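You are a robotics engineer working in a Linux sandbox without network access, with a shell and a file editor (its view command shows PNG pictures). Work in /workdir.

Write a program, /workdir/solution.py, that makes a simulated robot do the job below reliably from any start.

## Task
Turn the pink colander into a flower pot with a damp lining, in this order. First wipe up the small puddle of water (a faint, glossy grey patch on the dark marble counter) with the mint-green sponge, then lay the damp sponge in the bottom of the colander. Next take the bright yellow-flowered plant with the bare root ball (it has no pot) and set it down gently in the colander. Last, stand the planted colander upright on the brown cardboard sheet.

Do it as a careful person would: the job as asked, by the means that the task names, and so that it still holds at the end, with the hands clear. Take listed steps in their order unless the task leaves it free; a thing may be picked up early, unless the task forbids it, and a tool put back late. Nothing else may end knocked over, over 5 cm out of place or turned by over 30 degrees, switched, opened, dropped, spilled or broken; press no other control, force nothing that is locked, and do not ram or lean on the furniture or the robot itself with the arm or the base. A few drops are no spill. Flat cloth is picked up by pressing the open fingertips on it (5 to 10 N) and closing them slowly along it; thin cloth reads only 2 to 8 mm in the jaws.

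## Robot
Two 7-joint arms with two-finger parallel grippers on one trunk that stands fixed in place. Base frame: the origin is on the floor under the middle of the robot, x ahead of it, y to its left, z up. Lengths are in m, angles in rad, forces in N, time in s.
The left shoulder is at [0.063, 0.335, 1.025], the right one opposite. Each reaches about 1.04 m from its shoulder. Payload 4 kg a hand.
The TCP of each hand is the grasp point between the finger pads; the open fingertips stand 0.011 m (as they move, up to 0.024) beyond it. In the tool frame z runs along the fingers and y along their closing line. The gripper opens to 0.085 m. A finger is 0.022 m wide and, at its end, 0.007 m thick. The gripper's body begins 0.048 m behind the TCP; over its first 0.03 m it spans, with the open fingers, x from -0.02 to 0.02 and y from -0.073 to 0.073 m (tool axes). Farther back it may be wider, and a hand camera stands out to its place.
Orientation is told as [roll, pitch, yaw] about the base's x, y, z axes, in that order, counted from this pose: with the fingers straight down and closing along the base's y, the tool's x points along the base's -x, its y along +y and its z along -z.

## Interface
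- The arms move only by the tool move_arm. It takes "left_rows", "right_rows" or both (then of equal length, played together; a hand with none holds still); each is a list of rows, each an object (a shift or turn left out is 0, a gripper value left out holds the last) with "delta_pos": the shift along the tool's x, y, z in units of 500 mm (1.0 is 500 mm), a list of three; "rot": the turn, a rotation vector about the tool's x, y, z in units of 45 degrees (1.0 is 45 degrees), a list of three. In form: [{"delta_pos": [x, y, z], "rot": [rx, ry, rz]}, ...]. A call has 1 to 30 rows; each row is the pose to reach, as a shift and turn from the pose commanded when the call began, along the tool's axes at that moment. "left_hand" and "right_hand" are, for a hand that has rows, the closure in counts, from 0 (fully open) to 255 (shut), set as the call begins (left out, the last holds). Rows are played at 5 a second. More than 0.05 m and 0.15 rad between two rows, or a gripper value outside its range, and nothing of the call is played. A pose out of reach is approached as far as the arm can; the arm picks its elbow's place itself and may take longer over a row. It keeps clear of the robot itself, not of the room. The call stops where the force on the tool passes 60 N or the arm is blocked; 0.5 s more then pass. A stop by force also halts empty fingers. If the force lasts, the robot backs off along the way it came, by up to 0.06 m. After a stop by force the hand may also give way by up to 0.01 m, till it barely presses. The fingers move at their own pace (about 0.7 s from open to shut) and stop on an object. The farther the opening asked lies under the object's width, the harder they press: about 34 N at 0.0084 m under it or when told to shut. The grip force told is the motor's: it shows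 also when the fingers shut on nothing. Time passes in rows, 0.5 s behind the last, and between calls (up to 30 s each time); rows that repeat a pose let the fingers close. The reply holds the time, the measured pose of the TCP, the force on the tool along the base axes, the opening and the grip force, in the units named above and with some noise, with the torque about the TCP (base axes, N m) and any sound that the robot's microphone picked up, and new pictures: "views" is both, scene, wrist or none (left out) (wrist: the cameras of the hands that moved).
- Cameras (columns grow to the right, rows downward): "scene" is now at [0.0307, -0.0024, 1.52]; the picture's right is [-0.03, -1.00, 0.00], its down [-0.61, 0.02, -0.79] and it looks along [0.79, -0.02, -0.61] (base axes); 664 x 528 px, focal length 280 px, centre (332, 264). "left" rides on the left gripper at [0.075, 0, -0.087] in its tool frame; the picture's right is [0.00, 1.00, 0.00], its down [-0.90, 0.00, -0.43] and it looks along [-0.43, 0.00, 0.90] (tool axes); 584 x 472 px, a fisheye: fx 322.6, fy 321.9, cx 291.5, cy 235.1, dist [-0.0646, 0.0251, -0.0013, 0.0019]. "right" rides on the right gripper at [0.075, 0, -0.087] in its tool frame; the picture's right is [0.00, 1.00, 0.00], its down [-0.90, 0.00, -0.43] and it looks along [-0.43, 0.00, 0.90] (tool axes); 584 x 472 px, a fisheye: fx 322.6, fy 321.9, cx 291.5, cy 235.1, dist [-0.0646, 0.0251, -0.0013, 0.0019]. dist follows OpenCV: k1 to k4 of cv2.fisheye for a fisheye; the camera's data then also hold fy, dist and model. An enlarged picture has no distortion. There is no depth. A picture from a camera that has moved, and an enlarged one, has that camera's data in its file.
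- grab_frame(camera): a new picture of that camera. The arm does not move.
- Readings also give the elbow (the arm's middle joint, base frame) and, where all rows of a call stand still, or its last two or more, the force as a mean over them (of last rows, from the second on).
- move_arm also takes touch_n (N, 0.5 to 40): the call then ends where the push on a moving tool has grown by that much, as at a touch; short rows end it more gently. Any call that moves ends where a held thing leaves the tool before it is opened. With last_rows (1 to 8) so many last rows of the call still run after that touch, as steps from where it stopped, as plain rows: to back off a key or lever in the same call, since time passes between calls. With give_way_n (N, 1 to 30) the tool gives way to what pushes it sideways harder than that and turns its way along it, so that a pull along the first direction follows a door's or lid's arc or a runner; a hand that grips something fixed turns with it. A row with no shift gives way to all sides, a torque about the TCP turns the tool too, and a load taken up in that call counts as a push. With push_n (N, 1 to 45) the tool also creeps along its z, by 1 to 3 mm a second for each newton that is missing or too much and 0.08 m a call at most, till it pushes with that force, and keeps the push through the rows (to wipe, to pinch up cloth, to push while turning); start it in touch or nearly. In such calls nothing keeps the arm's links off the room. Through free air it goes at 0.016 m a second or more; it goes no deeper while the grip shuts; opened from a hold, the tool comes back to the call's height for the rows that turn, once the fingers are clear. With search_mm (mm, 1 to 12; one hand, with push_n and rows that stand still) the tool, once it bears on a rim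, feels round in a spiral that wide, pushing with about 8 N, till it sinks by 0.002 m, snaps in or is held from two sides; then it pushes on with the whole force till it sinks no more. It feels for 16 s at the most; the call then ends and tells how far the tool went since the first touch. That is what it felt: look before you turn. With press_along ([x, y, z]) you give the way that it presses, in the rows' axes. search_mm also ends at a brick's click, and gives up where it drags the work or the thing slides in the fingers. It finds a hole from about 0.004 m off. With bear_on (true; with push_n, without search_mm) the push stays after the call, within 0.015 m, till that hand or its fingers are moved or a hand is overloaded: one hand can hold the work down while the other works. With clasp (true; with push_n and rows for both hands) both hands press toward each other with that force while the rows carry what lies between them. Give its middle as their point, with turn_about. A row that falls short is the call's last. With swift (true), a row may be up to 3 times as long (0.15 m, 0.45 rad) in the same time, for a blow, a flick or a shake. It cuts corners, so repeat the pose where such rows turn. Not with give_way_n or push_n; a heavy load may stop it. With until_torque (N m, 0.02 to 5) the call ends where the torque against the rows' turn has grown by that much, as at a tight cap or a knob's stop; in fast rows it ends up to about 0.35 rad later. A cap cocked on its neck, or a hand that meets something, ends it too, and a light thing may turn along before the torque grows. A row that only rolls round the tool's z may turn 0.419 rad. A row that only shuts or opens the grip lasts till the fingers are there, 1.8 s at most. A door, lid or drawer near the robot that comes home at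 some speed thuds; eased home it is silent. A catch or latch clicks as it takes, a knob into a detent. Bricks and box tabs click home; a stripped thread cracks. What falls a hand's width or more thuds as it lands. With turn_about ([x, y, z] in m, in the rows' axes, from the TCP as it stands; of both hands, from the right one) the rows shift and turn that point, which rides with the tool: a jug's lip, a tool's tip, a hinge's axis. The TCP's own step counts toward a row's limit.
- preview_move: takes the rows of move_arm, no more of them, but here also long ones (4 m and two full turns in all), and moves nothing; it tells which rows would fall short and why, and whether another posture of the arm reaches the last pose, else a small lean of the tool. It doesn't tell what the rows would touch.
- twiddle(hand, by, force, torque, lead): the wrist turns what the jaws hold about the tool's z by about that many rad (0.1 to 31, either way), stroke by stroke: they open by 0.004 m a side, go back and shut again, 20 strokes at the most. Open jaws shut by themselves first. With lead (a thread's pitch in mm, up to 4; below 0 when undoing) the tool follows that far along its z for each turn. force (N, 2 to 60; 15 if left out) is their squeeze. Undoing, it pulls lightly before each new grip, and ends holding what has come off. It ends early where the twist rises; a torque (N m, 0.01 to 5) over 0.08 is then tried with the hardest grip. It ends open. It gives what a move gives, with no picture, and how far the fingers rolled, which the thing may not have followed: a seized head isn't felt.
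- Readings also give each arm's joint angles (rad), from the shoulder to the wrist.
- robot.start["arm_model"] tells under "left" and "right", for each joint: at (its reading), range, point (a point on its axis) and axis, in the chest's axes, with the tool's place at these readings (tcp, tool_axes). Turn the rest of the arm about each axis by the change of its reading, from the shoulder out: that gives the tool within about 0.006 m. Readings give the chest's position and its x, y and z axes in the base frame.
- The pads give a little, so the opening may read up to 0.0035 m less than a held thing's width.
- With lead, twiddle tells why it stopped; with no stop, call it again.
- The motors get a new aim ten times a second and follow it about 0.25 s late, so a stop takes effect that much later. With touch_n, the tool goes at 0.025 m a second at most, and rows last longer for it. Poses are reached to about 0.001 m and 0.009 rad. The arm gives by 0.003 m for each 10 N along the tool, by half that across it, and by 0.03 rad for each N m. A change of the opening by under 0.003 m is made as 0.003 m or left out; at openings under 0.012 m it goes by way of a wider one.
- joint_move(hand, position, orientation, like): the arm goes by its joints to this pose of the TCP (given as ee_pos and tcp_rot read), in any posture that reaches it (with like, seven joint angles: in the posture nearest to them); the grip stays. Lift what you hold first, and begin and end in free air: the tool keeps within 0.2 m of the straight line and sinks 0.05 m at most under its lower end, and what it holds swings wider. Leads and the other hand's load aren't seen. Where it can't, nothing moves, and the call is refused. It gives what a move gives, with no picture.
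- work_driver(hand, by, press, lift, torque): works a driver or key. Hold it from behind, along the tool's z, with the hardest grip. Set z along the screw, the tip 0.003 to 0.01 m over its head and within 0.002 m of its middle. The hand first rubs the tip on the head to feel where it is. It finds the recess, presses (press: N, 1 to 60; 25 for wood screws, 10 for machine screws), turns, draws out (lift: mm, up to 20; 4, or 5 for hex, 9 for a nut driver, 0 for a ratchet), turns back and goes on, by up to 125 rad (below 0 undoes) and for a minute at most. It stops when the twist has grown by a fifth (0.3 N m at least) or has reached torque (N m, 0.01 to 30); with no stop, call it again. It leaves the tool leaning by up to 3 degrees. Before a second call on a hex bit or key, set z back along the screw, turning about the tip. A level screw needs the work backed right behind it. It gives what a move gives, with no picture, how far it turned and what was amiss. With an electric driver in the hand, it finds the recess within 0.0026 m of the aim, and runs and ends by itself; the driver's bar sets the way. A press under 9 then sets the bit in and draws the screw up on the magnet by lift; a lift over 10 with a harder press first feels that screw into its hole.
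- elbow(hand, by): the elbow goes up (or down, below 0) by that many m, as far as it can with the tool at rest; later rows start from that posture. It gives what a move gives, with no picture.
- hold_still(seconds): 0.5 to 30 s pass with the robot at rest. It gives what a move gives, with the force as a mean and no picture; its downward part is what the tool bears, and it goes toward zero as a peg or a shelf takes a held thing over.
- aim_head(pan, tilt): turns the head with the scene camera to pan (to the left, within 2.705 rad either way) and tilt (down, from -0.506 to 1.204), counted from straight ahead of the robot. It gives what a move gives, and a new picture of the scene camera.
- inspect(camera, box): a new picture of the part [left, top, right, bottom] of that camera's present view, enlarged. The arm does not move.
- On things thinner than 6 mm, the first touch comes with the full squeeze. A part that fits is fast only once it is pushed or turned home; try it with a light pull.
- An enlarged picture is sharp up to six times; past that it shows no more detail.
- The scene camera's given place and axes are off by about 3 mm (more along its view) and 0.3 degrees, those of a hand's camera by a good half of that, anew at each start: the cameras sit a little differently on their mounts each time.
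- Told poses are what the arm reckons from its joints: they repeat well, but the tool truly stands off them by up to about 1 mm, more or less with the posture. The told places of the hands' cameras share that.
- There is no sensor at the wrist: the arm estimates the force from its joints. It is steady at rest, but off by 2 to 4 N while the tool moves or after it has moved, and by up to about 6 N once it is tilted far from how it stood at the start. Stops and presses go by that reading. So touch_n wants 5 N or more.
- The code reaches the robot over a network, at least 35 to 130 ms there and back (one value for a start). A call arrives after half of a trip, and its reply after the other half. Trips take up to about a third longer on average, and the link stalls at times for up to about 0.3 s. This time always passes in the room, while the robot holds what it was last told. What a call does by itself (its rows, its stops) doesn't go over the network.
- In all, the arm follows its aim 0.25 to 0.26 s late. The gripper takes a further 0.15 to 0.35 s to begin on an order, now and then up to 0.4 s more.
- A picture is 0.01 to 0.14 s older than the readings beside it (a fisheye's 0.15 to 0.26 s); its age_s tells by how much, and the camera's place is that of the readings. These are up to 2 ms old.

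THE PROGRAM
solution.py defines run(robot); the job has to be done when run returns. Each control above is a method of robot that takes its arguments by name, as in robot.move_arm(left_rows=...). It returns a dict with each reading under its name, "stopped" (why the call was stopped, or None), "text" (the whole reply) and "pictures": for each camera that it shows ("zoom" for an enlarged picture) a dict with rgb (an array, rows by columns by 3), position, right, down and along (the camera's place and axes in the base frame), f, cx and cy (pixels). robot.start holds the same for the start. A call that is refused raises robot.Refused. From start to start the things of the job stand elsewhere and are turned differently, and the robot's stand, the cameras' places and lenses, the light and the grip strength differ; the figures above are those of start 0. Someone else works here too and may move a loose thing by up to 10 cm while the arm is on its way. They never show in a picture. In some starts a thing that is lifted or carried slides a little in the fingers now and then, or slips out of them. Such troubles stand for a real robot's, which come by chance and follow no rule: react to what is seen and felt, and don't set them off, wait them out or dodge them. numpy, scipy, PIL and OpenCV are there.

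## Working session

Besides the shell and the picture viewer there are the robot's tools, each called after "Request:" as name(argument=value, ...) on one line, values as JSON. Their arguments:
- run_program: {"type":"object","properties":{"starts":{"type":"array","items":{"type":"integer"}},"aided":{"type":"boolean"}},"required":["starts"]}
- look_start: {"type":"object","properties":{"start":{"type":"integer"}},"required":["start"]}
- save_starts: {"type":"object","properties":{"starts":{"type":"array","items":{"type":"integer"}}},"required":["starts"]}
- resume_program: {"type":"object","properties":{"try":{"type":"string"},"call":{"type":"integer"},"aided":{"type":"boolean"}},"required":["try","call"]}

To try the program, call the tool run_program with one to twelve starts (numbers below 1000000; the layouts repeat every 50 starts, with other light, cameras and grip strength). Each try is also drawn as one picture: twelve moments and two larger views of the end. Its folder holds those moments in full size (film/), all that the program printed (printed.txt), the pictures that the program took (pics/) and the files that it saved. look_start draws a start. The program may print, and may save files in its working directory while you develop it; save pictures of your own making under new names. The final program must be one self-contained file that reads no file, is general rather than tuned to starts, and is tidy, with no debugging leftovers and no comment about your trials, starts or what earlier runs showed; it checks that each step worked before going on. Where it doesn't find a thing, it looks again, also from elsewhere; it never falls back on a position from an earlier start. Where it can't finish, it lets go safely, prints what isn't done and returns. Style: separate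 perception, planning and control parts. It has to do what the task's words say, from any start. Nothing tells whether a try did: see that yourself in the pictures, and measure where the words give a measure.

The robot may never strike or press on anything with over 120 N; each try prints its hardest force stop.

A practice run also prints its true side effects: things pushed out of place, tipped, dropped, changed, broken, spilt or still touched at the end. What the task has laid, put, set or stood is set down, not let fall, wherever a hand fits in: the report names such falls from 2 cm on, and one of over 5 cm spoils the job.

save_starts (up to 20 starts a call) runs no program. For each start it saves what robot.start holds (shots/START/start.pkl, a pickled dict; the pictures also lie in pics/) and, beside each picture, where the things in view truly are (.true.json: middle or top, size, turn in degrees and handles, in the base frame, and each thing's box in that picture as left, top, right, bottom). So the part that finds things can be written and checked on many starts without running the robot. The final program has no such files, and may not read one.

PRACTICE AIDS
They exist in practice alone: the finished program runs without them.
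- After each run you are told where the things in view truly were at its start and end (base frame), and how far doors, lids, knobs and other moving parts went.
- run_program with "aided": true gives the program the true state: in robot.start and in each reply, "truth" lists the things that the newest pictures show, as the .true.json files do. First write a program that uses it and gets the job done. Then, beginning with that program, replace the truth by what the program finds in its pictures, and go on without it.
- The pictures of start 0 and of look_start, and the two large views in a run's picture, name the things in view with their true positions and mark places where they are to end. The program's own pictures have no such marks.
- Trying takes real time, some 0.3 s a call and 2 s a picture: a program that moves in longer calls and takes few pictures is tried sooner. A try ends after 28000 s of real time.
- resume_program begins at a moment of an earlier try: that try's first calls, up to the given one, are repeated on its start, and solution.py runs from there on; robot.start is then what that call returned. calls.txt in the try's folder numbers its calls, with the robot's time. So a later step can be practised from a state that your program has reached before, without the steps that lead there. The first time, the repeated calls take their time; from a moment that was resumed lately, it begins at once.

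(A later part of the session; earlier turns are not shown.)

```bash
cd /workdir/work; cat src/b_see.py
```

```text
# ------------------------------------------------------------------ perception: pictures

class View:
    """One picture: its camera's geometry and its colours as logarithmic ratios."""

    def __init__(self, picture):
        self.origin = np.array(picture['position'], float)
        self.axes = np.array([picture['right'], picture['down'], picture['along']], float)
        self.focal = np.array([picture['f'], picture.get('fy', picture['f'])], float)
        self.centre = np.array([picture['cx'], picture['cy']], float)
        self.lens = picture['dist'] if picture.get('model') == 'fisheye' else None
        logs = np.log(cv2.GaussianBlur(np.asarray(picture['rgb'], np.float32), (0, 0), 0.8) + 3)
        self.light = logs.mean(2)
        self.red = logs[..., 0] - logs[..., 1]
        self.yellow = logs[..., 1] - logs[..., 2]
        self.shade = cv2.morphologyEx(self.light, cv2.MORPH_OPEN, np.ones((5, 5)))      # without roots and veins
        self.size = np.array(self.light.shape[::-1])

    def project(self, points):
        """Pixels of points in the base frame."""
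        local = (np.asarray(points, float) - self.origin) @ self.axes.T
        across, depth = local[..., :2], local[..., 2:]
        if self.lens is None:
            return self.centre + self.focal * across / np.maximum(depth, 1e-4)
        radius = np.linalg.norm(across, axis=-1, keepdims=True) + 1e-9
        off = np.arctan2(radius, depth)
        bent = off * (1 + sum(k * off ** (2 * i + 2) for i, k in enumerate(self.lens)))
        return self.centre + self.focal * bent * across / radius

    def sample(self, image, points, outside=np.nan):
        """Values of an image of this view at a two-dimensional array of points."""
        pixels = np.clip(self.project(points), -9, 9999).astype(np.float32)
        values = cv2.remap(image.astype(np.float32), pixels[..., 0], pixels[..., 1], cv2.INTER_LINEAR,
                           borderMode=cv2.BORDER_REPLICATE)
        return np.where(((pixels >= 0) & (pixels <= self.size - 1)).all(-1), values, outside).astype(np.float32)

    def box(self, centre, half):
        """The part of the picture that holds a ball of that radius, for enlarging."""
        corners = self.project(centre + half * np.array([[1, 1], [-1, -1]]) @ self.axes[:2])
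        low, high = corners.min(0), corners.max(0)
        span = np.minimum((high - low).max() * self.size / self.size.min(), self.size)
        low = np.clip((low + high - span) / 2, 0, self.size - span)
        return [int(v) for v in (*low, *(low + span))]

    def above_fingers(self):
        """The part of a hand's picture that its own fingers never cover."""
        rows = np.indices(self.light.shape)[0]
        return (rows < self.centre[1] + 0.07 * self.focal[1]) | (self.lens is None)

    def mint(self):
        return (self.red < -0.2) & (self.yellow > -0.04) & (self.yellow < 0.33) & (self.light > 3.4)

    def pink(self):
        return (self.red - self.yellow > 0.14) & (self.yellow < 0.05) & (self.red < 0.42) & (self.light > 3.8)

    def leaf(self):
        return (self.red < -0.15) & (self.yellow > 0.3)

    def bloom(self):
        return (self.yellow > 0.8) & (self.red > 0.04) & (self.red < 0.42) & (self.light > 3.6)


class Grid:
    """A level raster over the counter: rows run along x, columns along y."""

    def __init__(self, bounds, cell):
        self.cell = cell
        self.corner = np.array([bounds[0], bounds[2]])
        self.xy = np.stack(np.meshgrid(np.arange(*bounds[:2], cell), np.arange(*bounds[2:], cell), indexing='ij'), -1)

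    @classmethod
    def around(cls, centre, half, cell):
        return cls((centre[0] - half, centre[0] + half, centre[1] - half, centre[1] + half), cell)

    @classmethod
    def search(cls, near, half, cell):
        """The neighbourhood of a point, or the whole work area without one."""
        return cls(WORK_AREA, cell) if near is None else cls.around(near, half, cell)

    def points(self, z):
        return np.dstack([self.xy, np.full(self.xy.shape[:2], z)])

    def offsets(self, half):
        """x and y of the cells of a square kernel."""
        steps = np.arange(-int(half / self.cell), int(half / self.cell) + 1) * self.cell
        return np.meshgrid(steps, steps, indexing='ij')

    def peak(self, score):
        index = np.unravel_index(np.argmax(score), score.shape)
        return self.xy[index], float(score[index])


def mean_under(image, kernel):
    """The image's mean under a kernel's mask, at every cell."""
    kernel = kernel.astype(np.float32)
    return cv2.filter2D(image.astype(np.float32), -1, kernel / kernel.sum(), borderType=cv2.BORDER_CONSTANT)


def climb(score, guess, steps):
    """Parameters near the guess that maximise a score, and that score."""
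    steps = np.asarray(steps, float)
    simplex = np.vstack([np.zeros(len(steps)), np.eye(len(steps))])
    best = minimize(lambda v: -score(guess + v * steps), simplex[0], method='Nelder-Mead',
                    options=dict(initial_simplex=simplex, xatol=0.03, fatol=1e-4, maxfev=80 * len(steps)))
    return guess + best.x * steps, -float(best.fun)


def marble_colour(view):
    """Median lightness, redness and yellowness of the bare counter in a view."""
    points = Grid(WORK_AREA, 0.01).points(COUNTER)
    light, red, yellow = (view.sample(image, points) for image in (view.light, view.red, view.yellow))
    grey = (abs(red - 0.1) < 0.15) & (abs(yellow - 0.07) < 0.12)
    if grey.sum() < 10:
        return float(np.median(view.light)), 0.1, 0.07
    dark = grey & (light < np.percentile(light[grey], 30) + 0.35)
    return tuple(float(np.median(values[dark])) for values in (light, red, yellow))


# ------------------------------------------------------------------ perception: things

def find_sponge(view, near=None, floor=COUNTER):
    """The sponge's footprint is what its outline covers on both its upper and its lower plane."""
    grid = Grid.search(near, 0.2, 0.002 if near is None else 0.001)
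    mint = view.mint()
    footprint = np.minimum(*(view.sample(mint, grid.points(z), 0)
                             for z in (floor + 0.003, floor + SPONGE_HEIGHT - 0.002))) > 0.5
    outlines, _ = cv2.findContours(footprint.astype(np.uint8), cv2.RETR_EXTERNAL, cv2.CHAIN_APPROX_NONE)
    if not outlines:
        return None
    outline = max(outlines, key=cv2.contourArea)
    corners = cv2.boxPoints(cv2.minAreaRect(outline))[:, ::-1] * grid.cell + grid.corner
    short, long = sorted([corners[1] - corners[0], corners[2] - corners[1]], key=np.linalg.norm)
    if abs(np.linalg.norm(long) - SPONGE_LENGTH) > 0.022 or abs(np.linalg.norm(short) - SPONGE_WIDTH) > 0.018:
        return None
    return Spot(at_height(corners.mean(0), floor), bearing(long))


def find_rim(view, near=None, floor=COUNTER):
    """The middle of the colander's foot, from the circle that is pink inside and not outside."""
    pink = view.pink()
    z = floor + RIM_HEIGHT
    grid = Grid.search(near, 0.3, 0.004)
    radius = np.hypot(*grid.offsets(0.14))
    seen = view.sample(pink, grid.points(z), 0)
    guess, score = grid.peak(mean_under(seen, (radius > 0.098) & (radius < 0.116))
                             - mean_under(seen, (radius > 0.122) & (radius < 0.136)))
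    if score < 0.25:
        return None
    soft = cv2.GaussianBlur(pink.astype(np.float32), (0, 0), 1.0)
    radii = RIM_RADIUS - 0.003 + np.array([-0.007, -0.005, -0.003, -0.001, 0.001, 0.002, 0.003, 0.005])
    rings = (radii[:, None, None] * level(np.linspace(0, 2 * np.pi, 120, endpoint=False))).reshape(-1, 3)

    def fit(centres):
        values = view.sample(soft, np.reshape(centres, (-1, 1, 3)) + rings, 0).reshape(-1, 2, 4, 120).mean(2)
        return np.mean(np.maximum(values[:, 0] - values[:, 1], 0) ** 2, 1)

    nearby = Grid.around(guess, 0.07, 0.004)
    guess, _ = nearby.peak(fit(nearby.points(z)).reshape(nearby.xy.shape[:2]))
    return at_height(climb(lambda centre: fit(at_height(centre, z))[0], guess, [0.003, 0.003])[0], floor)


def colander_strays(view, place):
    """Whether much of the pink in a view lies outside the outline of a colander at that place."""
    circle = level(np.linspace(0, 2 * np.pi, 48, endpoint=False))
    profile = ((FOOT_RADIUS + 0.01, 0.0), (0.11, 0.07), (RIM_RADIUS + 0.006, RIM_HEIGHT))
    outline = cv2.convexHull(view.project(np.vstack([place + r * circle + z * UP for r, z in profile])).astype(np.int32))
    inside = cv2.fillConvexPoly(np.zeros(view.light.shape, np.uint8), outline, 1) > 0
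    pink = cv2.morphologyEx(view.pink().astype(np.uint8), cv2.MORPH_OPEN, np.ones((3, 3))) > 0
    if not pink.any():
        return True
    pink &= view.light > np.percentile(view.light[pink], 75) - 0.55         # not its dim mirror image
    return (pink & ~inside).sum() > 0.03 * pink.sum()


def find_handles(view, place):
    """Bearing of the line through the colander's two handles: bright steel bows beside the rim."""
    light, red, yellow = marble_colour(view)
    steel = (view.light > light + 0.2) & (abs(view.red - red + 0.06) < 0.09) & (view.yellow < yellow + 0.03)
    yaws = np.radians(np.arange(0, 360, 1.0))

    def share(half):
        points = np.vstack([half, np.multiply(half, [1, -1, 1])])
        return view.sample(steel, place + points @ turn('z', yaws[:, None]).transpose(0, 2, 1), 0).mean(1)

    bar = np.linspace([HANDLE_REACH, 0.002, HANDLE_HEIGHT], [HANDLE_REACH, HANDLE_HALF, HANDLE_HEIGHT], 6)
    legs = bar[-1] + np.linspace([-0.003, 0.006, -0.001], [-0.011, 0.013, -0.005], 4)
    score = share(bar) + share(legs) - share(bar + [0.009, 0, 0]) - share(bar + [0.002, HANDLE_HALF + 0.012, 0])
    both = (np.maximum(score, 0) ** 2).reshape(2, -1).sum(0)
    print('slide handles', both.max().round(2), both[abs(wrap(yaws[:180] - yaws[both.argmax()], np.pi)) > 0.3].max().round(2), file=SPY.trace) #DEV
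    return float(yaws[both.argmax()]) if both.max() > 0.5 else None


def find_sheet(view, near=None):
    """The cardboard: a rectangle of its size that is brown inside, with marble round it."""
    light, red, yellow = marble_colour(view)
    brown = (view.light > light + 0.3) & (abs(view.red - red - 0.07) < 0.08) & (abs(view.yellow - yellow - 0.17) < 0.09)
    marble = (view.light < light + 0.35) & (abs(view.red - red) < 0.12) & (abs(view.yellow - yellow) < 0.1)
    z = COUNTER + SHEET_HEIGHT
    grid = Grid(np.add(WORK_AREA, [0, 0.25, 0, 0]), 0.008) if near is None else Grid.around(near, 0.42, 0.008)
    is_brown, is_marble = (view.sample(mask, grid.points(z), 0) for mask in (brown, marble))
    x, y = grid.offsets(0.27)
    guesses = []
    for yaw in np.radians(np.arange(0, 180, 6.0)):
        beyond = np.maximum(abs(x * np.cos(yaw) + y * np.sin(yaw)) - SHEET_LENGTH / 2,
                            abs(y * np.cos(yaw) - x * np.sin(yaw)) - SHEET_WIDTH / 2)
        centre, score = grid.peak(mean_under(is_brown - 2 * is_marble, beyond < 0)
                                  + mean_under(0.5 * is_marble - 1.5 * is_brown, (beyond > 0) & (beyond < 0.03)))
        guesses.append((score, np.append(centre, yaw)))
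    score, guess = max(guesses, key=lambda entry: entry[0])
    if score < 0.45:
        return None
    contrast = cv2.GaussianBlur(brown.astype(np.float32) - marble, (0, 0), 1.0)
    run = np.linspace(-1, 1, 30)
    edge = np.concatenate([np.stack(pair, -1) for s in (-np.ones(30), np.ones(30)) for pair in ((run, s), (s, run))])
    margins = np.array([-0.007, -0.004, -0.0015, 0.0015, 0.004, 0.007])[:, None, None]
    frames = edge * (np.array([SHEET_LENGTH, SHEET_WIDTH]) / 2 + margins)

    def fit(pose):
        values = view.sample(contrast, at_height(pose, z) + frames @ turn('z', pose[2]).T[:2], 0)
        return values[:3].mean() - values[3:].mean()

    pose, _ = climb(fit, guess, [0.004, 0.004, 0.04])
    return Spot(at_height(pose, z), float(pose[2]))


def find_patch(view, mask, grid, z, least):
    """The middle of the largest crown-sized patch of a mask, taken to be at height z."""
    seen = view.sample(mask, grid.points(z), 0)
    centre, share = grid.peak(mean_under(seen, np.hypot(*grid.offsets(0.08)) < 0.07))
    if share < least:
        return None
    weight = seen * (np.linalg.norm(grid.xy - centre, axis=-1) < 0.1)
    return at_height((grid.xy * weight[..., None]).sum((0, 1)) / weight.sum(), z)


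def find_bloom(view, near=None, z=COUNTER + BALL_HEIGHT / 2 + BLOOM_REACH):
    """The middle of the largest bunch of bright yellow flowers, taken to be at height z."""
    return find_patch(view, view.bloom(), Grid.search(near, 0.3, 0.004), z, 0.08)


def find_lying_crown(view):
    """The middle of the leaves of a plant that lies between the things at either side of the work."""
    return find_patch(view, view.leaf() | view.bloom(), Grid((0.30, 1.06, -0.48, 0.62), 0.004), COUNTER + 0.06, 0.3)


def find_crown(view):
    """Roughly where the plant's crown is: low over the counter, high over the colander, or lying."""
    for z in (COUNTER + 0.15, COUNTER + BED_HEIGHT + BALL_HEIGHT / 2 + BLOOM_REACH):
        bloom = find_bloom(view, z=z)
        if bloom is not None:
            return bloom
    return find_lying_crown(view)


def ball_outline(view, plant):
    """Points round the root ball's outline in that view, and the outward direction at each."""
    circle = level(np.linspace(0, 2 * np.pi, 32, endpoint=False)) @ tilt_to(plant.axis).T
    half = BALL_HEIGHT / 2 * plant.axis
    corners = plant.ball + np.vstack([BALL_FOOT * circle - half, BALL_TOP * circle + half])
    order = cv2.convexHull(view.project(corners).astype(np.float32), returnPoints=False)[:, 0]
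    hull = corners[np.append(order, order[0])]
    run = np.append(0, np.cumsum(np.linalg.norm(np.diff(hull, axis=0), axis=1)))
    edge = np.column_stack([np.interp(np.linspace(0, run[-1], 72, endpoint=False), run, c) for c in hull.T])
    outward = np.cross(np.roll(edge, -1, 0) - np.roll(edge, 1, 0), edge - view.origin)
    return edge, outward * np.sign((outward * (edge - plant.ball)).sum()) / np.linalg.norm(outward, axis=1, keepdims=True)


def ball_contrast(view, plant, shifts):
    """For each shift of the plant: how well its ball's outline parts dark soil from something lighter."""
    edge, outward = ball_outline(view, plant)
    points = edge + np.reshape(shifts, (-1, 1, 3))
    bare = ~view.leaf()
    steps = [np.nan_to_num(view.sample(view.shade, points + width * outward) - view.sample(view.shade, points - width * outward))
             * view.sample(bare, points - width * outward, 0) for width in (0.0012, 0.0025, 0.005)]
    return np.clip(np.array(steps) / 0.35, -0.5, 1).mean((0, 2))


@lru_cache(maxsize=4)
def plant_maps(view):
    """How much each pixel looks like soil, which is darker and warmer than the marble, and like the crown."""
    light, red, _ = marble_colour(view)
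    warm = cv2.GaussianBlur(view.red, (0, 0), 2) - red
    soil = np.clip((light - view.shade) / 0.5, 0, 1) * np.clip(warm / 0.05 + 0.4, 0, 1) * (warm < 0.35)
    return soil, cv2.blur((view.leaf() | view.bloom()).astype(np.float32), (7, 7))


def plant_colours(view, plant, shifts):
    """For each shift of the plant: how well soil fills its ball's outline, and leaves or flowers its crown."""
    edge = ball_outline(view, plant)[0][::4] - plant.ball
    ball = np.vstack([0.4 * edge, 0.75 * edge])
    crown = np.vstack([reach * plant.axis + 0.6 * edge for reach in (LEAF_REACH, BLOOM_REACH - 0.02)])
    middle = plant.ball + np.reshape(shifts, (-1, 1, 3))
    return np.mean([view.sample(image, middle + part, 0).mean(1) for image, part in zip(plant_maps(view), (ball, crown))], 0)


def plant_likeness(views, plant, shifts):
    """For each shift of the plant: how well it fits these views, by its ball's outline and by its colours."""
    return np.mean([ball_contrast(view, plant, shifts) + plant_colours(view, plant, shifts) for view in views], 0)


def fit_ball(view, guess):
    """The plant moved so that its ball fits a near view best, and how well. A standing one keeps its height."""
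    fallen = guess.tilt > UPRIGHT
    grid = Grid.around((0, 0), 0.028, 0.004)
    shifts = np.reshape([grid.points(z) for z in (np.arange(-0.03, 0.021, 0.01) if fallen else [0.0])], (-1, 3))
    rough = shifts[np.argmax(ball_contrast(view, guess, shifts) - 60 * shifts[:, 2] ** 2)]

    def moved(change):
        return Plant(guess.ball + change[:3], turn('z', change[3]) @ guess.axis)

    change, score = climb(lambda v: ball_contrast(view, moved(v), np.zeros(3))[0] - 60 * v[2] ** 2 - 0.3 * v[3] ** 2,
                          np.append(rough, 0.0), [0.003, 0.003, 0.005 * fallen, 0.1 * fallen])
    print('slide ball', round(score, 2), change.round(3), file=SPY.trace) #DEV
    return moved(change), score


def crossing(origins, points):
    """The point nearest to the rays from these origins through these points."""
    across = [np.eye(3) - np.outer(ray, ray) for ray in map(unit, np.subtract(points, origins))]
    return np.linalg.solve(sum(across), sum(plane @ origin for plane, origin in zip(across, origins)))


def resting_plant(xy, lean, colander=None):
    """The plant whose ball rests at xy, on the counter or the lining; lean is its tilt as a level vector."""
    tilt = np.linalg.norm(lean)
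    rise = BALL_HEIGHT / 2 * np.cos(tilt)
    floor = colander[2] + BED_HEIGHT if colander is not None and gap(xy, colander) < 0.1 else COUNTER
    z = floor + max(BALL_FOOT * np.sin(tilt) + rise, BALL_TOP * np.sin(tilt) - rise)
    return Plant(at_height(xy, z), at_height(np.sin(tilt) * unit(lean), np.cos(tilt)))


def best_plant(guesses, fit, colander):
    """The resting plant that fits best, starting from the best of the guesses; None if it fits too badly."""
    if not guesses:
        return None
    pose, score = climb(lambda v: fit(resting_plant(v[:2], v[2:], colander), np.zeros((1, 3)))[0],
                        best_of(guesses), [0.004, 0.004, 0.1, 0.1])
    print('slide plant', round(score, 2), pose.round(3), file=SPY.trace) #DEV
    return resting_plant(pose[:2], pose[2:], colander) if score > 0.95 else None


def plant_under(views, bloom, colander):
    """The plant, at any lean, whose flowers are at that point."""
    def fit(plant, shifts):
        apart = np.linalg.norm(plant.ball + BLOOM_REACH * plant.axis + shifts - bloom, axis=-1)
        return plant_likeness(views, plant, shifts) - 60 * apart ** 2

    shifts = Grid.around((0, 0), 0.025, 0.005).points(0.0).reshape(-1, 3)
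    guesses = []
    for tilt in np.linspace(0, LYING, 5):
        for lean in tilt * level(np.linspace(0, 2 * np.pi, 1 + int(23 * np.sin(tilt)), endpoint=False))[:, :2]:
            plant = resting_plant(bloom[:2] - BLOOM_REACH * np.sin(tilt) * unit(lean), lean, colander)
            if abs(plant.ball[2] + BLOOM_REACH * np.cos(tilt) - bloom[2]) < 0.04:
                scores = fit(plant, shifts)
                guesses.append((-scores.max(), np.append((plant.ball + shifts[scores.argmax()])[:2], lean)))
    return best_plant(guesses, fit, colander)


def plant_around(views, near, colander):
    """The plant that stands or lies on the counter somewhere round that point."""
    everywhere = Grid.around((0, 0), 0.27, 0.008).points(0.0).reshape(-1, 3)
    guesses = []
    for lean in [np.zeros(2), *LYING * level(np.radians(np.arange(0, 360, 15)))[:, :2]]:
        plant = resting_plant(near[:2], lean)
        shifts = everywhere[np.argsort(sum(plant_colours(view, plant, everywhere) for view in views))[-60:]]
        scores = plant_likeness(views, plant, shifts)
        guesses.append((-scores.max(), np.append((plant.ball + shifts[scores.argmax()])[:2], lean)))
    return best_plant(guesses, lambda plant, shifts: plant_likeness(views, plant, shifts), colander)


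def find_plant(views, near, colander):
    """The plant in any pose, or None. Some view has to show its yellow flowers."""
    sightings = [point for point in (find_bloom(view, near, near[2]) for view in views) if point is not None]
    plant = None
    if len(sightings) == len(views):
        plant = plant_under(views, crossing([view.origin for view in views], sightings), colander)
    if plant is None and sightings:
        plant = plant_around(views, near, colander)
    return plant


def ball_slide(before, after, plant, grasp):
    """How the held plant has moved in the jaws between two pictures of that hand's camera, or None if unclear.

    Plant and grasp are as they were in the first picture. The pale specks on the soil are matched.
    The answer is the ball's shift along the tool's x and z, and its pitch away from the hand.
    """
    grid = Grid.around((0, 0), BALL_TOP, 0.0015)
    face = plant.ball + grid.points(BALL_HEIGHT / 2) @ tilt_to(plant.axis).T
    soil = cv2.erode((cv2.GaussianBlur(before.red, (0, 0), 3) > 0).astype(np.uint8), np.ones((11, 11)))
    face = face[(np.linalg.norm(grid.xy, axis=-1) < BALL_TOP - 0.005) & (before.sample(soil, face, 0) > 0.5)]
    if len(face) < 50:
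        return None
    old, new = (cv2.GaussianBlur(np.minimum(cv2.morphologyEx(view.light, cv2.MORPH_TOPHAT, np.ones((15, 15))), 1), (0, 0), 2.5)
                for view in (before, after))
    pattern = before.sample(old, face[None], 0)[0]
    pattern = unit(pattern - pattern.mean())

    def match(shifts, pitch):
        turned = grasp.point + Rotation.from_rotvec(-pitch * grasp.axes[:, 1]).apply(face - grasp.point)
        seen = before.sample(new, turned + (shifts @ grasp.axes[:, ::2].T)[:, None], 0)
        seen -= seen.mean(1, keepdims=True)
        return seen @ pattern / (np.linalg.norm(seen, axis=1) + 1e-6)

    shifts = Grid((-0.021, 0.0151, -0.0105, 0.0121), 0.0015).xy.reshape(-1, 2)
    guesses = []
    for pitch in np.radians(np.arange(-15, 41, 2.5)):
        scores = match(shifts, pitch)
        guesses.append((-scores.max(), np.append(shifts[scores.argmax()], pitch)))
    slide, score = climb(lambda v: match(v[None, :2], v[2])[0], best_of(guesses), [0.001, 0.001, 0.02])
    print('slide', (slide * [1e3, 1e3, 57.3]).round(1), round(score, 2), len(face), file=SPY.trace) #DEV
    return slide if score > 0.6 else None


def bare_places(view, plant):
    """Places on the counter or the cardboard where nothing but that plant stands or lies."""
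    light, red, yellow = marble_colour(view)
    plain = (abs(view.red - red) < 0.14) & (abs(view.yellow - yellow - 0.08) < 0.18) & (view.light > light - 0.6)
    plain = (plain & ~view.pink()).astype(np.uint8)
    for middle in (plant.ball + reach * plant.axis for reach in (0.0, LEAF_REACH, BLOOM_REACH)):
        ring = middle + CROWN_RADIUS * level(np.linspace(0, 2 * np.pi, 16, endpoint=False)) @ view.axes
        cv2.fillConvexPoly(plain, view.project(ring).astype(np.int32), 1)
    grid = Grid((0.38, 0.88, -0.5, 0.52), 0.01)
    share = mean_under(view.sample(plain, grid.points(COUNTER), 0), np.hypot(*grid.offsets(0.07)) < 0.07)
    return grid.points(COUNTER)[::4, ::4][share[::4, ::4] > 0.92]


def puddle_map(view, grid, size=0.026):
    """How much each cell looks like the middle of a wet patch of that radius; NaN where it is hidden.

    Water is smooth, a little lighter than the marble and greyer than the marble on every side.
    """
    points = grid.points(COUNTER)
    light, red, yellow = (view.sample(image, points) - usual for image, usual
                          in zip((view.light, view.red, view.yellow), marble_colour(view)))
    marble = (abs(light) < 0.45) & (abs(red + yellow) < 0.22) & (abs(red - yellow) < 0.09)
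    marble &= view.sample(view.above_fingers(), points, 0) > 0.5
    marble = cv2.erode(marble.astype(np.uint8), np.ones((3, 3))) > 0
    warmth, light = np.where(marble, red + yellow, 0), np.where(marble, light, 0)
    x, y = grid.offsets(size + 0.04)
    radius, sector = np.hypot(x, y), np.floor(np.arctan2(y, x) / (np.pi / 3)) % 6
    core, ring = radius < size, (radius > size + 0.016) & (radius < size + 0.036)

    def mean(image, kernel, least=0.4):
        share = mean_under(marble, kernel)
        return np.where(share > least, mean_under(image, kernel) / np.maximum(share, least), np.nan)

    def spread(image):
        return np.sqrt(np.maximum(mean(image ** 2, core) - mean(image, core) ** 2, 0))

    inside = mean(warmth, core, 0.8)
    drops = np.sort([mean(warmth, ring & (sector == k)) - inside for k in range(6)], 0)
    greyer = np.minimum((drops[0] + drops[2]) / 2, -inside)
    lighter = mean(light, core)
    misfit = np.maximum(abs(lighter - mean(light, ring) - 0.09) - 0.1, 0) + np.maximum(0.05 - lighter, 0)
    cramped = np.maximum(0.75 - mean_under(marble | (view.sample(view.pink(), points, 0) > 0.5), ring), 0)
    return greyer - 0.6 * spread(warmth) - 0.3 * spread(light) - 0.4 * misfit - 0.15 * cramped


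def wet_patches(views, near=None, size=0.026):
    """The patches that look wet in every view that shows them (glare moves with the camera), the clearest first."""
    grid = Grid.search(near, 0.13, 0.004)
    score = np.nan_to_num(np.fmin.reduce([puddle_map(view, grid, size) for view in views]), nan=-1.0)
    if near is not None:
        score[np.linalg.norm(grid.xy - near[:2], axis=-1) > 0.07] = -1.0
    patches = []
    while score.max() > 0.02 and len(patches) < 5:
        centre, _ = grid.peak(score)
        print('slide wet', size, len(views), centre.round(3), round(score.max(), 3), file=SPY.trace) #DEV
        patches.append(at_height(centre, COUNTER))
        score[np.linalg.norm(grid.xy - centre, axis=-1) < 0.08] = -1.0
    return patches


def sponge_in_jaws(view, pose):
    """Whether a hand's own camera shows mint green just ahead of its jaws."""
    spots = np.stack(np.meshgrid(np.linspace(0.012, 0.03, 5), np.linspace(-0.015, 0.015, 5), [0.004]), -1)[:, :, 0]
    return view.sample(view.mint(), pose.point + spots @ pose.axes.T, 0).mean() > 0.5
```

```bash
cd /workdir/work; cat src/c_plan.py src/d_ctl.py
```

```text
# ------------------------------------------------------------------ planning: the arms

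SHOULDER = {'left': np.array([0.06, 0.33, 1.025]), 'right': np.array([0.06, -0.33, 1.025])}
JOINT_SIGNS = {'left': np.array([-1, 1, 1, 1, 1, 1, 1]), 'right': np.array([1, 1, -1, 1, -1, 1, -1])}
OUTWARD = {'left': 1, 'right': -1}
UPPER_ARM, FOREARM, HAND = 0.421, 0.314, 0.31
HALF_TURN = np.diag([-1.0, -1.0, 1.0])
JAW_SPAN = 0.085

# Balls that fill the gripper, its camera and the wrist: x, y, z in the tool frame, and radius.
HAND_SHAPE = np.array([
    [0, 0.048, 0.0, 0.013], [0, -0.048, 0.0, 0.013], [0, 0.054, -0.055, 0.022], [0, -0.054, -0.055, 0.022],
    [0, 0, -0.085, 0.042], [0, 0, -0.135, 0.048], [0, 0, -0.19, 0.047], [0, 0, -0.25, 0.05], [0, 0, -HAND, 0.056],
    [0.079, 0, -0.095, 0.02], [0.055, 0.03, -0.147, 0.02], [0.055, -0.03, -0.147, 0.02], [-0.04, 0, -0.098, 0.014]])
HAND_WITH_PLANT = np.vstack([HAND_SHAPE, [-0.007, 0, 0.005, 0.055], [0.117, 0, -0.04, 0.09]])

# Obstacles are upright posts: x, y, radius and top. These are the robot's trunk, the counter, and
# the room that is left to whatever stands on it to either side of the work.
SURROUNDINGS = [(-0.02, 0.0, 0.13, 1.62), (0.6, 0.0, 9.0, COUNTER),
                (0.6, 9.52, 9.0, COUNTER + 0.27), (0.6, -9.64, 9.0, COUNTER + 0.27),
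                (0.6, 9.82, 9.0, COUNTER + 0.45), (0.6, -9.82, 9.0, COUNTER + 0.45)]


def limbs(side, angles):
    """Elbow, wrist and tool pose of a posture: seven joint angles, all counted the same way round."""
    upper = turn('ZYZ', angles[:3])
    fore = upper @ turn('y', angles[3])
    axes = fore @ turn('ZYZ', angles[4:]) @ HALF_TURN
    elbow = SHOULDER[side] + UPPER_ARM * upper[:, 2]
    wrist = elbow + FOREARM * fore[:, 2]
    return elbow, wrist, Pose(wrist + HAND * axes[:, 2], axes)


def ball_joint(axes, near):
    """The three angles of the shoulder or the wrist, with the first within a quarter turn of near."""
    first = near + wrap(bearing(axes[:, 2]) - near, np.pi)
    rest = turn('z', -first) @ axes
    return [first, np.arctan2(rest[0, 2], rest[2, 2]), np.arctan2(rest[1, 0], rest[1, 1])]


def posture(side, pose):
    """The posture for a pose that keeps the elbow high and the wrist least wound up."""
    reach = pose.backed(HAND).point - SHOULDER[side]
    span, along = np.clip(np.linalg.norm(reach), 0.15, UPPER_ARM + FOREARM - 1e-4), unit(reach)
    ahead = (span ** 2 + UPPER_ARM ** 2 - FOREARM ** 2) / (2 * span)
    above = unit(UP - along[2] * along)
    options = []
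    for swivel in (0.0, 0.35, -0.35):
        aside = np.cos(swivel) * above + np.sin(swivel) * np.cross(along, above)
        upper = unit(ahead * along + np.sqrt(UPPER_ARM ** 2 - ahead ** 2) * aside)
        fore = unit(span * along - UPPER_ARM * upper)
        hinge = unit(np.cross(upper, fore))
        frame, bend = np.column_stack([np.cross(hinge, upper), hinge, upper]), np.arccos(upper @ fore)
        wrist = ball_joint((frame @ turn('y', bend)).T @ pose.axes @ HALF_TURN, 0.0)
        options.append((abs(swivel) + abs(wrist[0]), np.array([*ball_joint(frame, bearing(along)), bend, *wrist])))
    return best_of(options)


def twist(side, pose):
    """How far the wrist is wound from its middle in that pose."""
    return abs(posture(side, pose)[[4, 6]].sum())


def reach_margin(side, *poses):
    """How far the worst of these poses is from the ends of the arm's joints, roughly in metres."""
    margins = []
    for pose in poses:
        span = np.linalg.norm(pose.backed(HAND).point - SHOULDER[side])
        angles = posture(side, pose)
        margins += [0.725 - span, span - 0.275, 0.15 * (1.98 - abs(angles[5])), 0.1 * (2.92 - abs(angles[6]))]
    return min(margins)


def distances(side, postures, posts, shape=HAND_SHAPE):
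    """For each post, the least distance of the hand and the forearm from it in these postures."""
    balls = []
    for angles in postures:
        elbow, wrist, tool = limbs(side, angles)
        balls.append(np.column_stack([tool.point + shape[:, :3] @ tool.axes.T, shape[:, 3]]))
        balls.append([[*(wrist + share * (elbow - wrist)), 0.06] for share in (0.3, 0.65, 1.0)])
    balls, posts = np.vstack(balls)[:, None], np.reshape(posts, (-1, 4))
    beside = np.linalg.norm(balls[..., :2] - posts[:, :2], axis=-1) - posts[:, 2]
    over = balls[..., 2] - posts[:, 3]
    outside = np.hypot(np.maximum(beside, 0), np.maximum(over, 0)) + np.minimum(np.maximum(beside, over), 0)
    return (outside - balls[..., 3]).min(0)


def clearance(side, posts, *poses):
    return float(distances(side, [posture(side, pose) for pose in poses], posts).min(initial=1.0))


def colander_posts(colander):
    x, y, floor = colander.place
    top = floor + RIM_HEIGHT + 0.002
    if colander.yaw is None:
        return [(x, y, HANDLE_REACH + 0.008, top)]
    grips = [colander.place + (HANDLE_REACH - 0.014) * level(colander.yaw + half + off)
             for half in (0, np.pi) for off in (-0.2, 0, 0.2)]
    return [(x, y, RIM_RADIUS, top)] + [(grip[0], grip[1], 0.022, top) for grip in grips]


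def wall_posts(colander):
    """The colander as a hollow thing, for a hand that reaches into it."""
    ring = colander.place + (RIM_RADIUS - 0.004) * level(np.linspace(0, 2 * np.pi, 36, endpoint=False))
    return [(x, y, 0.005, floor + RIM_HEIGHT) for x, y, floor in ring]


def plant_posts(plant):
    crown = plant.ball + 0.13 * plant.axis
    return [(*plant.ball[:2], BALL_TOP, plant.ball[2] + BALL_TOP), (*crown[:2], CROWN_RADIUS, crown[2] + 0.07)]


def outstretched(side, direction, radius, z, lean):
    """The hand in front of its shoulder in that direction, leaning the same way."""
    return Pose(at_height(SHOULDER[side] + radius * level(direction), z), hand_axes(direction, lean))


def parked(side):
    return outstretched(side, OUTWARD[side] * np.radians(66), 0.39, 1.28, 0.4)


def plan_route(side, start, goal, posts, shape):
    """Postures that lead from the start posture to the goal's, rising where the direct way is too tight."""
    end = posture(side, goal)
    posts = SURROUNDINGS + posts
    wanted = np.minimum(0.05, distances(side, [start, end], posts, shape) - 0.004)
    shoulder, tuck = np.array([0, -1.0, 0, 0, 0, 0, 0]), np.array([0, -1.0, 0, 0.6, 0, 0, 0])
    detours = [[]] + [[(share, size * way) for share in shares] for size in (0.15, 0.3, 0.5, 0.75)
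                      for way in (shoulder, tuck) for shares in ([0.5], [0.1], [0.9], [0.1, 0.9], [0.0, 1.0])]
    routes = []
    for detour in detours:
        stops = [start] + [start + share * (end - start) + lift for share, lift in detour] + [end]
        legs = list(zip(stops, stops[1:]))
        passed = [angles for a, b in legs for angles in np.linspace(a, b, 2 + int(abs(b - a).max() / 0.1))]
        lack = np.maximum(wanted - distances(side, passed, posts, shape), 0).sum()
        lack += max(max(stop[3] for stop in stops) - 2.45, 0)
        routes.append((lack + 0.001 * sum(abs(b - a).max() + 1 for a, b in legs), legs))
        if not detour and lack == 0:
            break
    return [stop for a, b in best_of(routes) for stop in straight_legs(side, a, b)]


def straight_legs(side, start, end):
    """Halve a turn of the joints until the tool hardly strays from the straight line on any leg."""
    first, middle, last = (limbs(side, angles)[2].point for angles in (start, (start + end) / 2, end))
    if np.linalg.norm(middle - (first + last) / 2) < 0.12 and middle[2] > min(first[2], last[2]) - 0.03:
        return [end]
    return straight_legs(side, start, (start + end) / 2) + straight_legs(side, (start + end) / 2, end)


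# ------------------------------------------------------------------ planning: the steps

SPONGE_GRIP = 0.024             # height of the TCP over the underside of the held sponge
STROKE = 0.055                  # half the length of a wiping stroke

BALL_GRIP = 0.008               # of the TCP over the middle of the held root ball
BALL_SHORT = 0.003              # and short of its axis
PICK_LEAN = np.radians(70)      # any steeper, and the hand camera meets the crown
RELEASE_LEAN = np.radians(58)   # any flatter, and the gripper meets the rim
RELEASE_AHEAD = 0.014           # the plant rights itself toward the hand as the hand leaves
RELEASE_HEIGHT = 0.1095         # any higher, and the wide top of the ball sticks in the open jaws
CARRY_HEIGHT = COUNTER + 0.22
CRADLE = np.radians(18)         # the carried plant is tipped back, so that it leans into the jaws

WALL_GRIP, WALL_RADIUS, WALL_LEAN = 0.098, 0.103, np.radians(23)


def plan_lookout(target, eye):
    """Arm and pose, high over the counter, that see the target from another side than that eye does."""
    options = []
    for side in SHOULDER:
        for heading in np.radians(np.arange(-90, 91, 10)):
            pose = Pose(at_height(target - 0.3 * level(heading), 1.28), hand_axes(heading, np.radians(55)))
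            if reach_margin(side, pose) > 0.02 and clearance(side, SURROUNDINGS, pose) > 0.05:
                apart = abs(wrap(heading - bearing(target - eye)))
                options.append((gap(pose.point, parked(side).point) - min(apart, 1.1), (side, pose)))
    return best_of(options)


def plan_sponge_grasp(sponge, posts):
    """Arm and pose that take the sponge across its width from above."""
    options = []
    for side in SHOULDER:
        for heading in (sponge.yaw, sponge.yaw + np.pi):
            for lean in (0.0, 0.3, -0.3):
                pose = Pose(sponge.place + SPONGE_GRIP * UP, hand_axes(heading, lean))
                room = clearance(side, posts, pose, pose.backed(0.05), pose.backed(0.1))
                if reach_margin(side, pose, pose.backed(0.15)) > 0 and room > -0.01:
                    cost = 0.02 * twist(side, pose) + 0.1 * gap(pose.point, SHOULDER[side]) + 0.2 * abs(lean)
                    options.append((cost - 5 * min(room, 0.02), (side, pose)))
    return best_of(options)


def plan_stroke(side, puddle, posts):
    """The two ends of a stroke of the sponge's long side across the puddle, at the counter's height."""
    options = []
    for heading in np.radians(np.arange(-180, 180, 15)):
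        middle = Pose(puddle + SPONGE_GRIP * UP, hand_axes(heading))
        for half in (STROKE, 0.6 * STROKE):
            ends = [middle.shifted(sign * half * middle.axes[:, 1]) for sign in (-1, 1)]
            room = clearance(side, posts, *ends, middle, *(end.backed(0.06) for end in ends))
            if reach_margin(side, *ends, *(end.backed(0.06) for end in ends)) > 0 and room > 0:
                options.append((0.01 * twist(side, middle) - min(room, 0.05) - half, ends))
    return best_of(options)


def cradled(pose, tip=CRADLE):
    """The pose in which a plant is carried, over one in which it is taken or set down."""
    return pose.raised_to(CARRY_HEIGHT).tipped(tip)


def lift_way(plant, grasp):
    """The hand's way up with the plant. One that stood is tipped back as it rises."""
    if plant.tilt > UPRIGHT:
        return [grasp.shifted(0.13 * UP)]
    return [grasp.shifted(0.08 * UP).tipped(CRADLE), cradled(grasp)]


def plan_hover(side, start, release):
    """Where the plant is carried to over the colander: tipped back as far as the arm's reach allows."""
    upright = release.tipped(PICK_LEAN - RELEASE_LEAN)
    for tip in np.linspace(CRADLE, 0, 7):
        hover = cradled(upright, tip)
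        if reach_margin(side, *(start.toward(hover, share) for share in (0.7, 0.85, 1.0))) > 0.005:
            break
    return hover


def fit_for_planting(slide):
    """Whether a plant that has moved in the jaws by this much will still come to stand on the lining."""
    rise, ahead, pitch = slide
    return -0.003 < rise < 0.006 and abs(ahead) < 0.004 and np.radians(-6) < pitch < np.radians(3.5)


def release_pose(colander, heading):
    """Where the hand lets the plant go: its ball on the lining, the gripper just clear of the rim."""
    return Pose(colander.place + RELEASE_AHEAD * level(heading) + RELEASE_HEIGHT * UP, hand_axes(heading, RELEASE_LEAN))


def over_rim(release, lack):
    """The release pose made steeper, for a gripper that meets the rim that much too early."""
    return release.tipped(-np.clip(lack, 0, 0.007) / (RIM_RADIUS + RELEASE_AHEAD))


def drawn_out(release):
    """Where the open jaws are clear of the ball: drawn back on the level, and steeper for the rim's sake."""
    heading = bearing(release.axes[:, 2])
    return Pose(release.point - 0.022 * level(heading) + 0.002 * UP, hand_axes(heading, RELEASE_LEAN - np.radians(6)))


def plan_release_heading(side, colander, lining_yaw=None):
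    """The heading for setting the plant in: along the sponge, so that the ball's edge lands on it."""
    options = []
    for heading in np.radians(np.arange(-110, 111, 3)):
        pose = release_pose(colander, heading)
        margin = reach_margin(side, pose, pose.raised_to(CARRY_HEIGHT), drawn_out(pose).backed(0.13))
        if margin > 0:
            cost = -min(margin, 0.05) + 0.02 * abs(heading + OUTWARD[side] * np.radians(55))
            if colander.yaw is not None:
                cost += 0.03 * max(0.5 - abs(wrap(heading - colander.yaw, np.pi)), 0)
            if lining_yaw is not None:
                cost += 0.3 * abs(wrap(heading - lining_yaw, np.pi))
            options.append((cost, heading))
    return best_of(options)


def ball_way(plant, heading, flatter=0.0):
    """The hand's way to the root ball, from the side that would have that heading were the plant upright.

    It comes in low, where the ball is narrow, and then rises.
    """
    tilt = tilt_to(plant.axis)
    grasp = Pose(plant.ball + tilt @ (BALL_GRIP * UP - BALL_SHORT * level(heading)),
                 tilt @ hand_axes(heading, PICK_LEAN + flatter))
    low = grasp.shifted(-0.012 * plant.axis)
    return [grasp.backed(0.12).shifted(0.03 * UP), low.backed(0.065),
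            low.shifted(-0.04 * tilt @ level(heading)), low, grasp]


def ball_options(side, plant, posts, headings, flatter=0.0, leeway=-0.04):
    """Cost and heading of each way in which that arm can get its jaws round the root ball."""
    for heading in np.radians(headings):
        way = ball_way(plant, heading, flatter)
        margin = reach_margin(side, way[0], way[3], lift_way(plant, way[4])[-1])
        if margin > 0:
            room, outer = (clearance(side, near, way[0], way[1], way[3]) for near in (posts, SURROUNDINGS))
            if room > 0.002 and outer > leeway:
                yield -min(margin, 0.04) - 2 * min(room, 0.06) - 2 * min(outer, 0.01), heading


def plan_standing_grasp(plant, posts):
    """The heading for the right hand, which does the planting, to take a standing plant from the side."""
    return best_of([(cost + 0.03 * abs(heading - np.radians(45)), heading)
                    for cost, heading in ball_options('right', plant, posts, np.arange(-20, 101, 3))])


def plan_fallen_grasps(plant, posts):
    """Arm, heading and added lean for taking a fallen plant from above: each arm's best, the better first."""
    fallen = bearing(plant.axis)
    headings = np.degrees(fallen) + np.arange(-40, 41, 5)
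    plans = []
    for side in SHOULDER:
        options = [(cost + 0.2 * abs(heading - fallen) + 0.3 * flatter, (side, heading, flatter))
                   for flatter in np.radians([0, 10, 20, 27, 34])
                   for cost, heading in ball_options(side, plant, posts, headings, flatter)]
        plans += sorted(options)[:1]
    return [plan for _, plan in sorted(plans)]


def plan_standing_place(side, places, colander):
    """The plant as that arm can stand it on a bare place, for the right hand to take it; and the heading.

    Places near the middle of the counter's depth keep the plant within reach should it topple.
    """
    posts = colander_posts(colander)
    options = []
    for place in places:
        plant = Plant(place + BALL_HEIGHT / 2 * UP, UP)
        if gap(place, colander.place) > 0.25 and place[1] > colander.place[1]:
            takes = [cost for cost, _ in ball_options('right', plant, posts, np.arange(0, 91, 10), leeway=0.008)]
            for cost, heading in ball_options(side, plant, posts, np.arange(-50, 91, 10), leeway=0.008) if takes else ():
                cost += min(takes) + 0.01 * abs(heading - np.radians(35)) + 0.4 * abs(place[0] - 0.58)
                options.append((cost, (plant, heading)))
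    return best_of(options)


def wall_pose(place, heading, roll):
    """The jaws astride the colander's wall, the fingers pointing down along it toward the heading."""
    return Pose(place - WALL_RADIUS * level(heading) + WALL_GRIP * UP, hand_axes(heading, WALL_LEAN, roll))


def on_sheet(sheet, point, margin):
    """Whether a point lies over the cardboard, at least that far inside its edges."""
    along, across, _ = abs((point - sheet.place) @ turn('z', sheet.yaw))
    return along < SHEET_LENGTH / 2 - margin and across < SHEET_WIDTH / 2 - margin


def plan_set_down(side, goal, roll):
    """The pose that stands the held colander as near the goal as the arm reaches, and how far short it is."""
    heading = bearing(goal - SHOULDER[side])
    for short in np.arange(0, 0.3, 0.003):
        pose = wall_pose(goal - short * level(heading), heading, roll)
        if reach_margin(side, pose, pose.shifted(0.018 * UP)) > 0:
            break
    return pose, short


def plan_colander_grasp(colander, goal, posts):
    """Arm, heading and roll for pinching the wall between the handles."""
    options = []
    for side in SHOULDER:
        facing = bearing(colander.place - SHOULDER[side])
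        for roll in (np.pi / 2, -np.pi / 2):
            _, short = plan_set_down(side, goal, roll)
            for heading in facing + np.radians(np.arange(-75, 76, 3)):
                pose = wall_pose(colander.place, heading, roll)
                margin = reach_margin(side, pose, pose.backed(0.12))
                free = abs(wrap(heading - colander.yaw, np.pi))
                if margin > 0 and free > np.radians(38):
                    cost = (3 * short - 2 * min(clearance(side, posts, pose, pose.backed(0.06)), 0.0)
                            - min(margin, 0.04) - 0.05 * min(free, np.radians(55))
                            + 0.02 * abs(heading - bearing(goal - SHOULDER[side]))
                            + 0.01 * twist(side, pose) + 0.1 * gap(goal, SHOULDER[side]))
                    options.append((cost, (side, heading, roll)))
    return best_of(options)

# ------------------------------------------------------------------ control

HEAD_TILT = 0.72
TOLD_AXES = np.diag([-1.0, 1.0, -1.0])          # of a tool whose roll, pitch and yaw read zero


class Setback(Exception):
    """A step did not go as planned; it may be tried again after a new look."""


def in_rows(start, goal, step, spin):
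    """The poses along a straight line, easing in and out, no farther apart than step and spin."""
    count = int(max(np.linalg.norm(goal.point - start.point) / step, angle_between(start.axes, goal.axes) / spin)) + 1
    pace = np.ones(count)
    if count > 3:
        pace = np.minimum(np.minimum(np.arange(1, count + 3), np.arange(count + 2, 0, -1)) / 2.5, 1)
    return [start.toward(goal, share) for share in np.cumsum(pace) / pace.sum()]


class Rig:
    """The robot and its latest readings."""

    def __init__(self, robot):
        self.robot = robot
        self.readings = dict(robot.start)
        self.overview = None            # the scene camera's view straight ahead
        self.pan = None
        self.asked = {}                 # the opening last asked of each hand

    def call(self, control, **arguments):
        try:
            reply = getattr(self.robot, control)(**arguments)
        except self.robot.Refused as refusal:
            raise Setback(f'{control} was refused: {refusal}')
        self.readings.update(reply)
        return reply

    def pose(self, side):
        return Pose(np.array(self.readings[side + '_ee_pos']), turn('xyz', self.readings[side + '_tcp_rot']) @ TOLD_AXES)

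    def opening(self, side):
        return self.readings[side + '_grip_width']

    def look(self, side):
        return View(self.call('grab_frame', camera=side)['pictures'][side])

    def look_round(self, pan=0.0):
        view = View(self.call('aim_head', pan=pan, tilt=HEAD_TILT)['pictures']['scene'])
        self.pan = pan
        if pan == 0:
            self.overview = view
        return view

    def zoom(self, centre, half):
        if self.pan != 0:
            self.look_round()
        return View(self.call('inspect', camera='scene', box=self.overview.box(centre, half))['pictures']['zoom'])

    def play(self, side, goals, step, spin=0.08, **options):
        """Straight lines through the goals; returns why the robot stopped, or None."""
        poses = [pose for start, goal in zip([self.pose(side), *goals], goals) for pose in in_rows(start, goal, step, spin)]
        for first in range(0, len(poses), 30):
            now = self.pose(side)
            rows = [{'delta_pos': (now.axes.T @ (pose.point - now.point) / 0.5).tolist(),
                     'rot': (Rotation.from_matrix(now.axes.T @ pose.axes).as_rotvec() / (np.pi / 4)).tolist()}
                    for pose in poses[first:first + 30]]
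            stopped = self.call('move_arm', **{side + '_rows': rows}, **options)['stopped']
            if stopped:
                return stopped
        return None

    def expect(self, side, goal, stopped):
        if stopped:
            raise Setback(stopped)
        now = self.pose(side)
        if np.linalg.norm(now.point - goal.point) > 0.012 or angle_between(now.axes, goal.axes) > 0.08:
            raise Setback(f'the {side} hand fell short of {goal.point.round(3)}')

    def move(self, side, *goals, step=0.02, spin=0.08):
        """Straight lines through free air."""
        self.expect(side, goals[-1], self.play(side, goals, step, spin))

    def feel(self, side, *goals, touch=6, step=0.005):
        """Go slowly through the goals until the tool bears on something; tells whether it did."""
        stopped = self.play(side, goals, step, touch_n=touch)
        if stopped and 'as much as was asked' not in stopped:
            raise Setback(stopped)
        return bool(stopped)

    def swing(self, side, pose, angles):
        """One turn of the joints to that pose and posture; tells whether the robot found a way."""
        try:
            reply = self.call('joint_move', hand=side, position=pose.point.tolist(),
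                              orientation=Rotation.from_matrix(pose.axes @ TOLD_AXES).as_euler('xyz').tolist(),
                              like=(angles * JOINT_SIGNS[side]).tolist())
        except Setback:
            return False
        self.expect(side, pose, reply['stopped'])
        return True

    def travel(self, side, goal, posts, shape=HAND_SHAPE):
        """Go by the joints to the goal, clear of the posts; where a leg is refused, go half of it by rows."""
        for _ in range(4):
            last = np.array(self.readings[side + '_joint angles']) * JOINT_SIGNS[side]
            route = plan_route(side, last, goal, posts, shape)
            for angles, pose in zip(route, [limbs(side, angles)[2] for angles in route[:-1]] + [goal]):
                if not self.swing(side, pose, angles):
                    self.move(side, *(limbs(side, last + share * (angles - last))[2] for share in (0.25, 0.5)))
                    break
                last = angles
            else:
                return
        raise Setback(f'the {side} arm found no way to {goal.point.round(3)}')

    def park(self, side, posts):
        if np.linalg.norm(self.pose(side).point - parked(side).point) > 0.02:
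            self.travel(side, parked(side), posts)

    def grip(self, side, opening):
        """Move the jaws and wait for them."""
        self.asked[side] = opening
        closure = int(round(255 * (1 - opening / JAW_SPAN)))
        for _ in range(2):
            if not self.call('move_arm', **{side + '_rows': [{'delta_pos': [0, 0, 0]}] * 4, side + '_hand': closure})['stopped']:
                return

    def open(self, side):
        if self.opening(side) < JAW_SPAN - 0.002:
            self.grip(side, JAW_SPAN)
```

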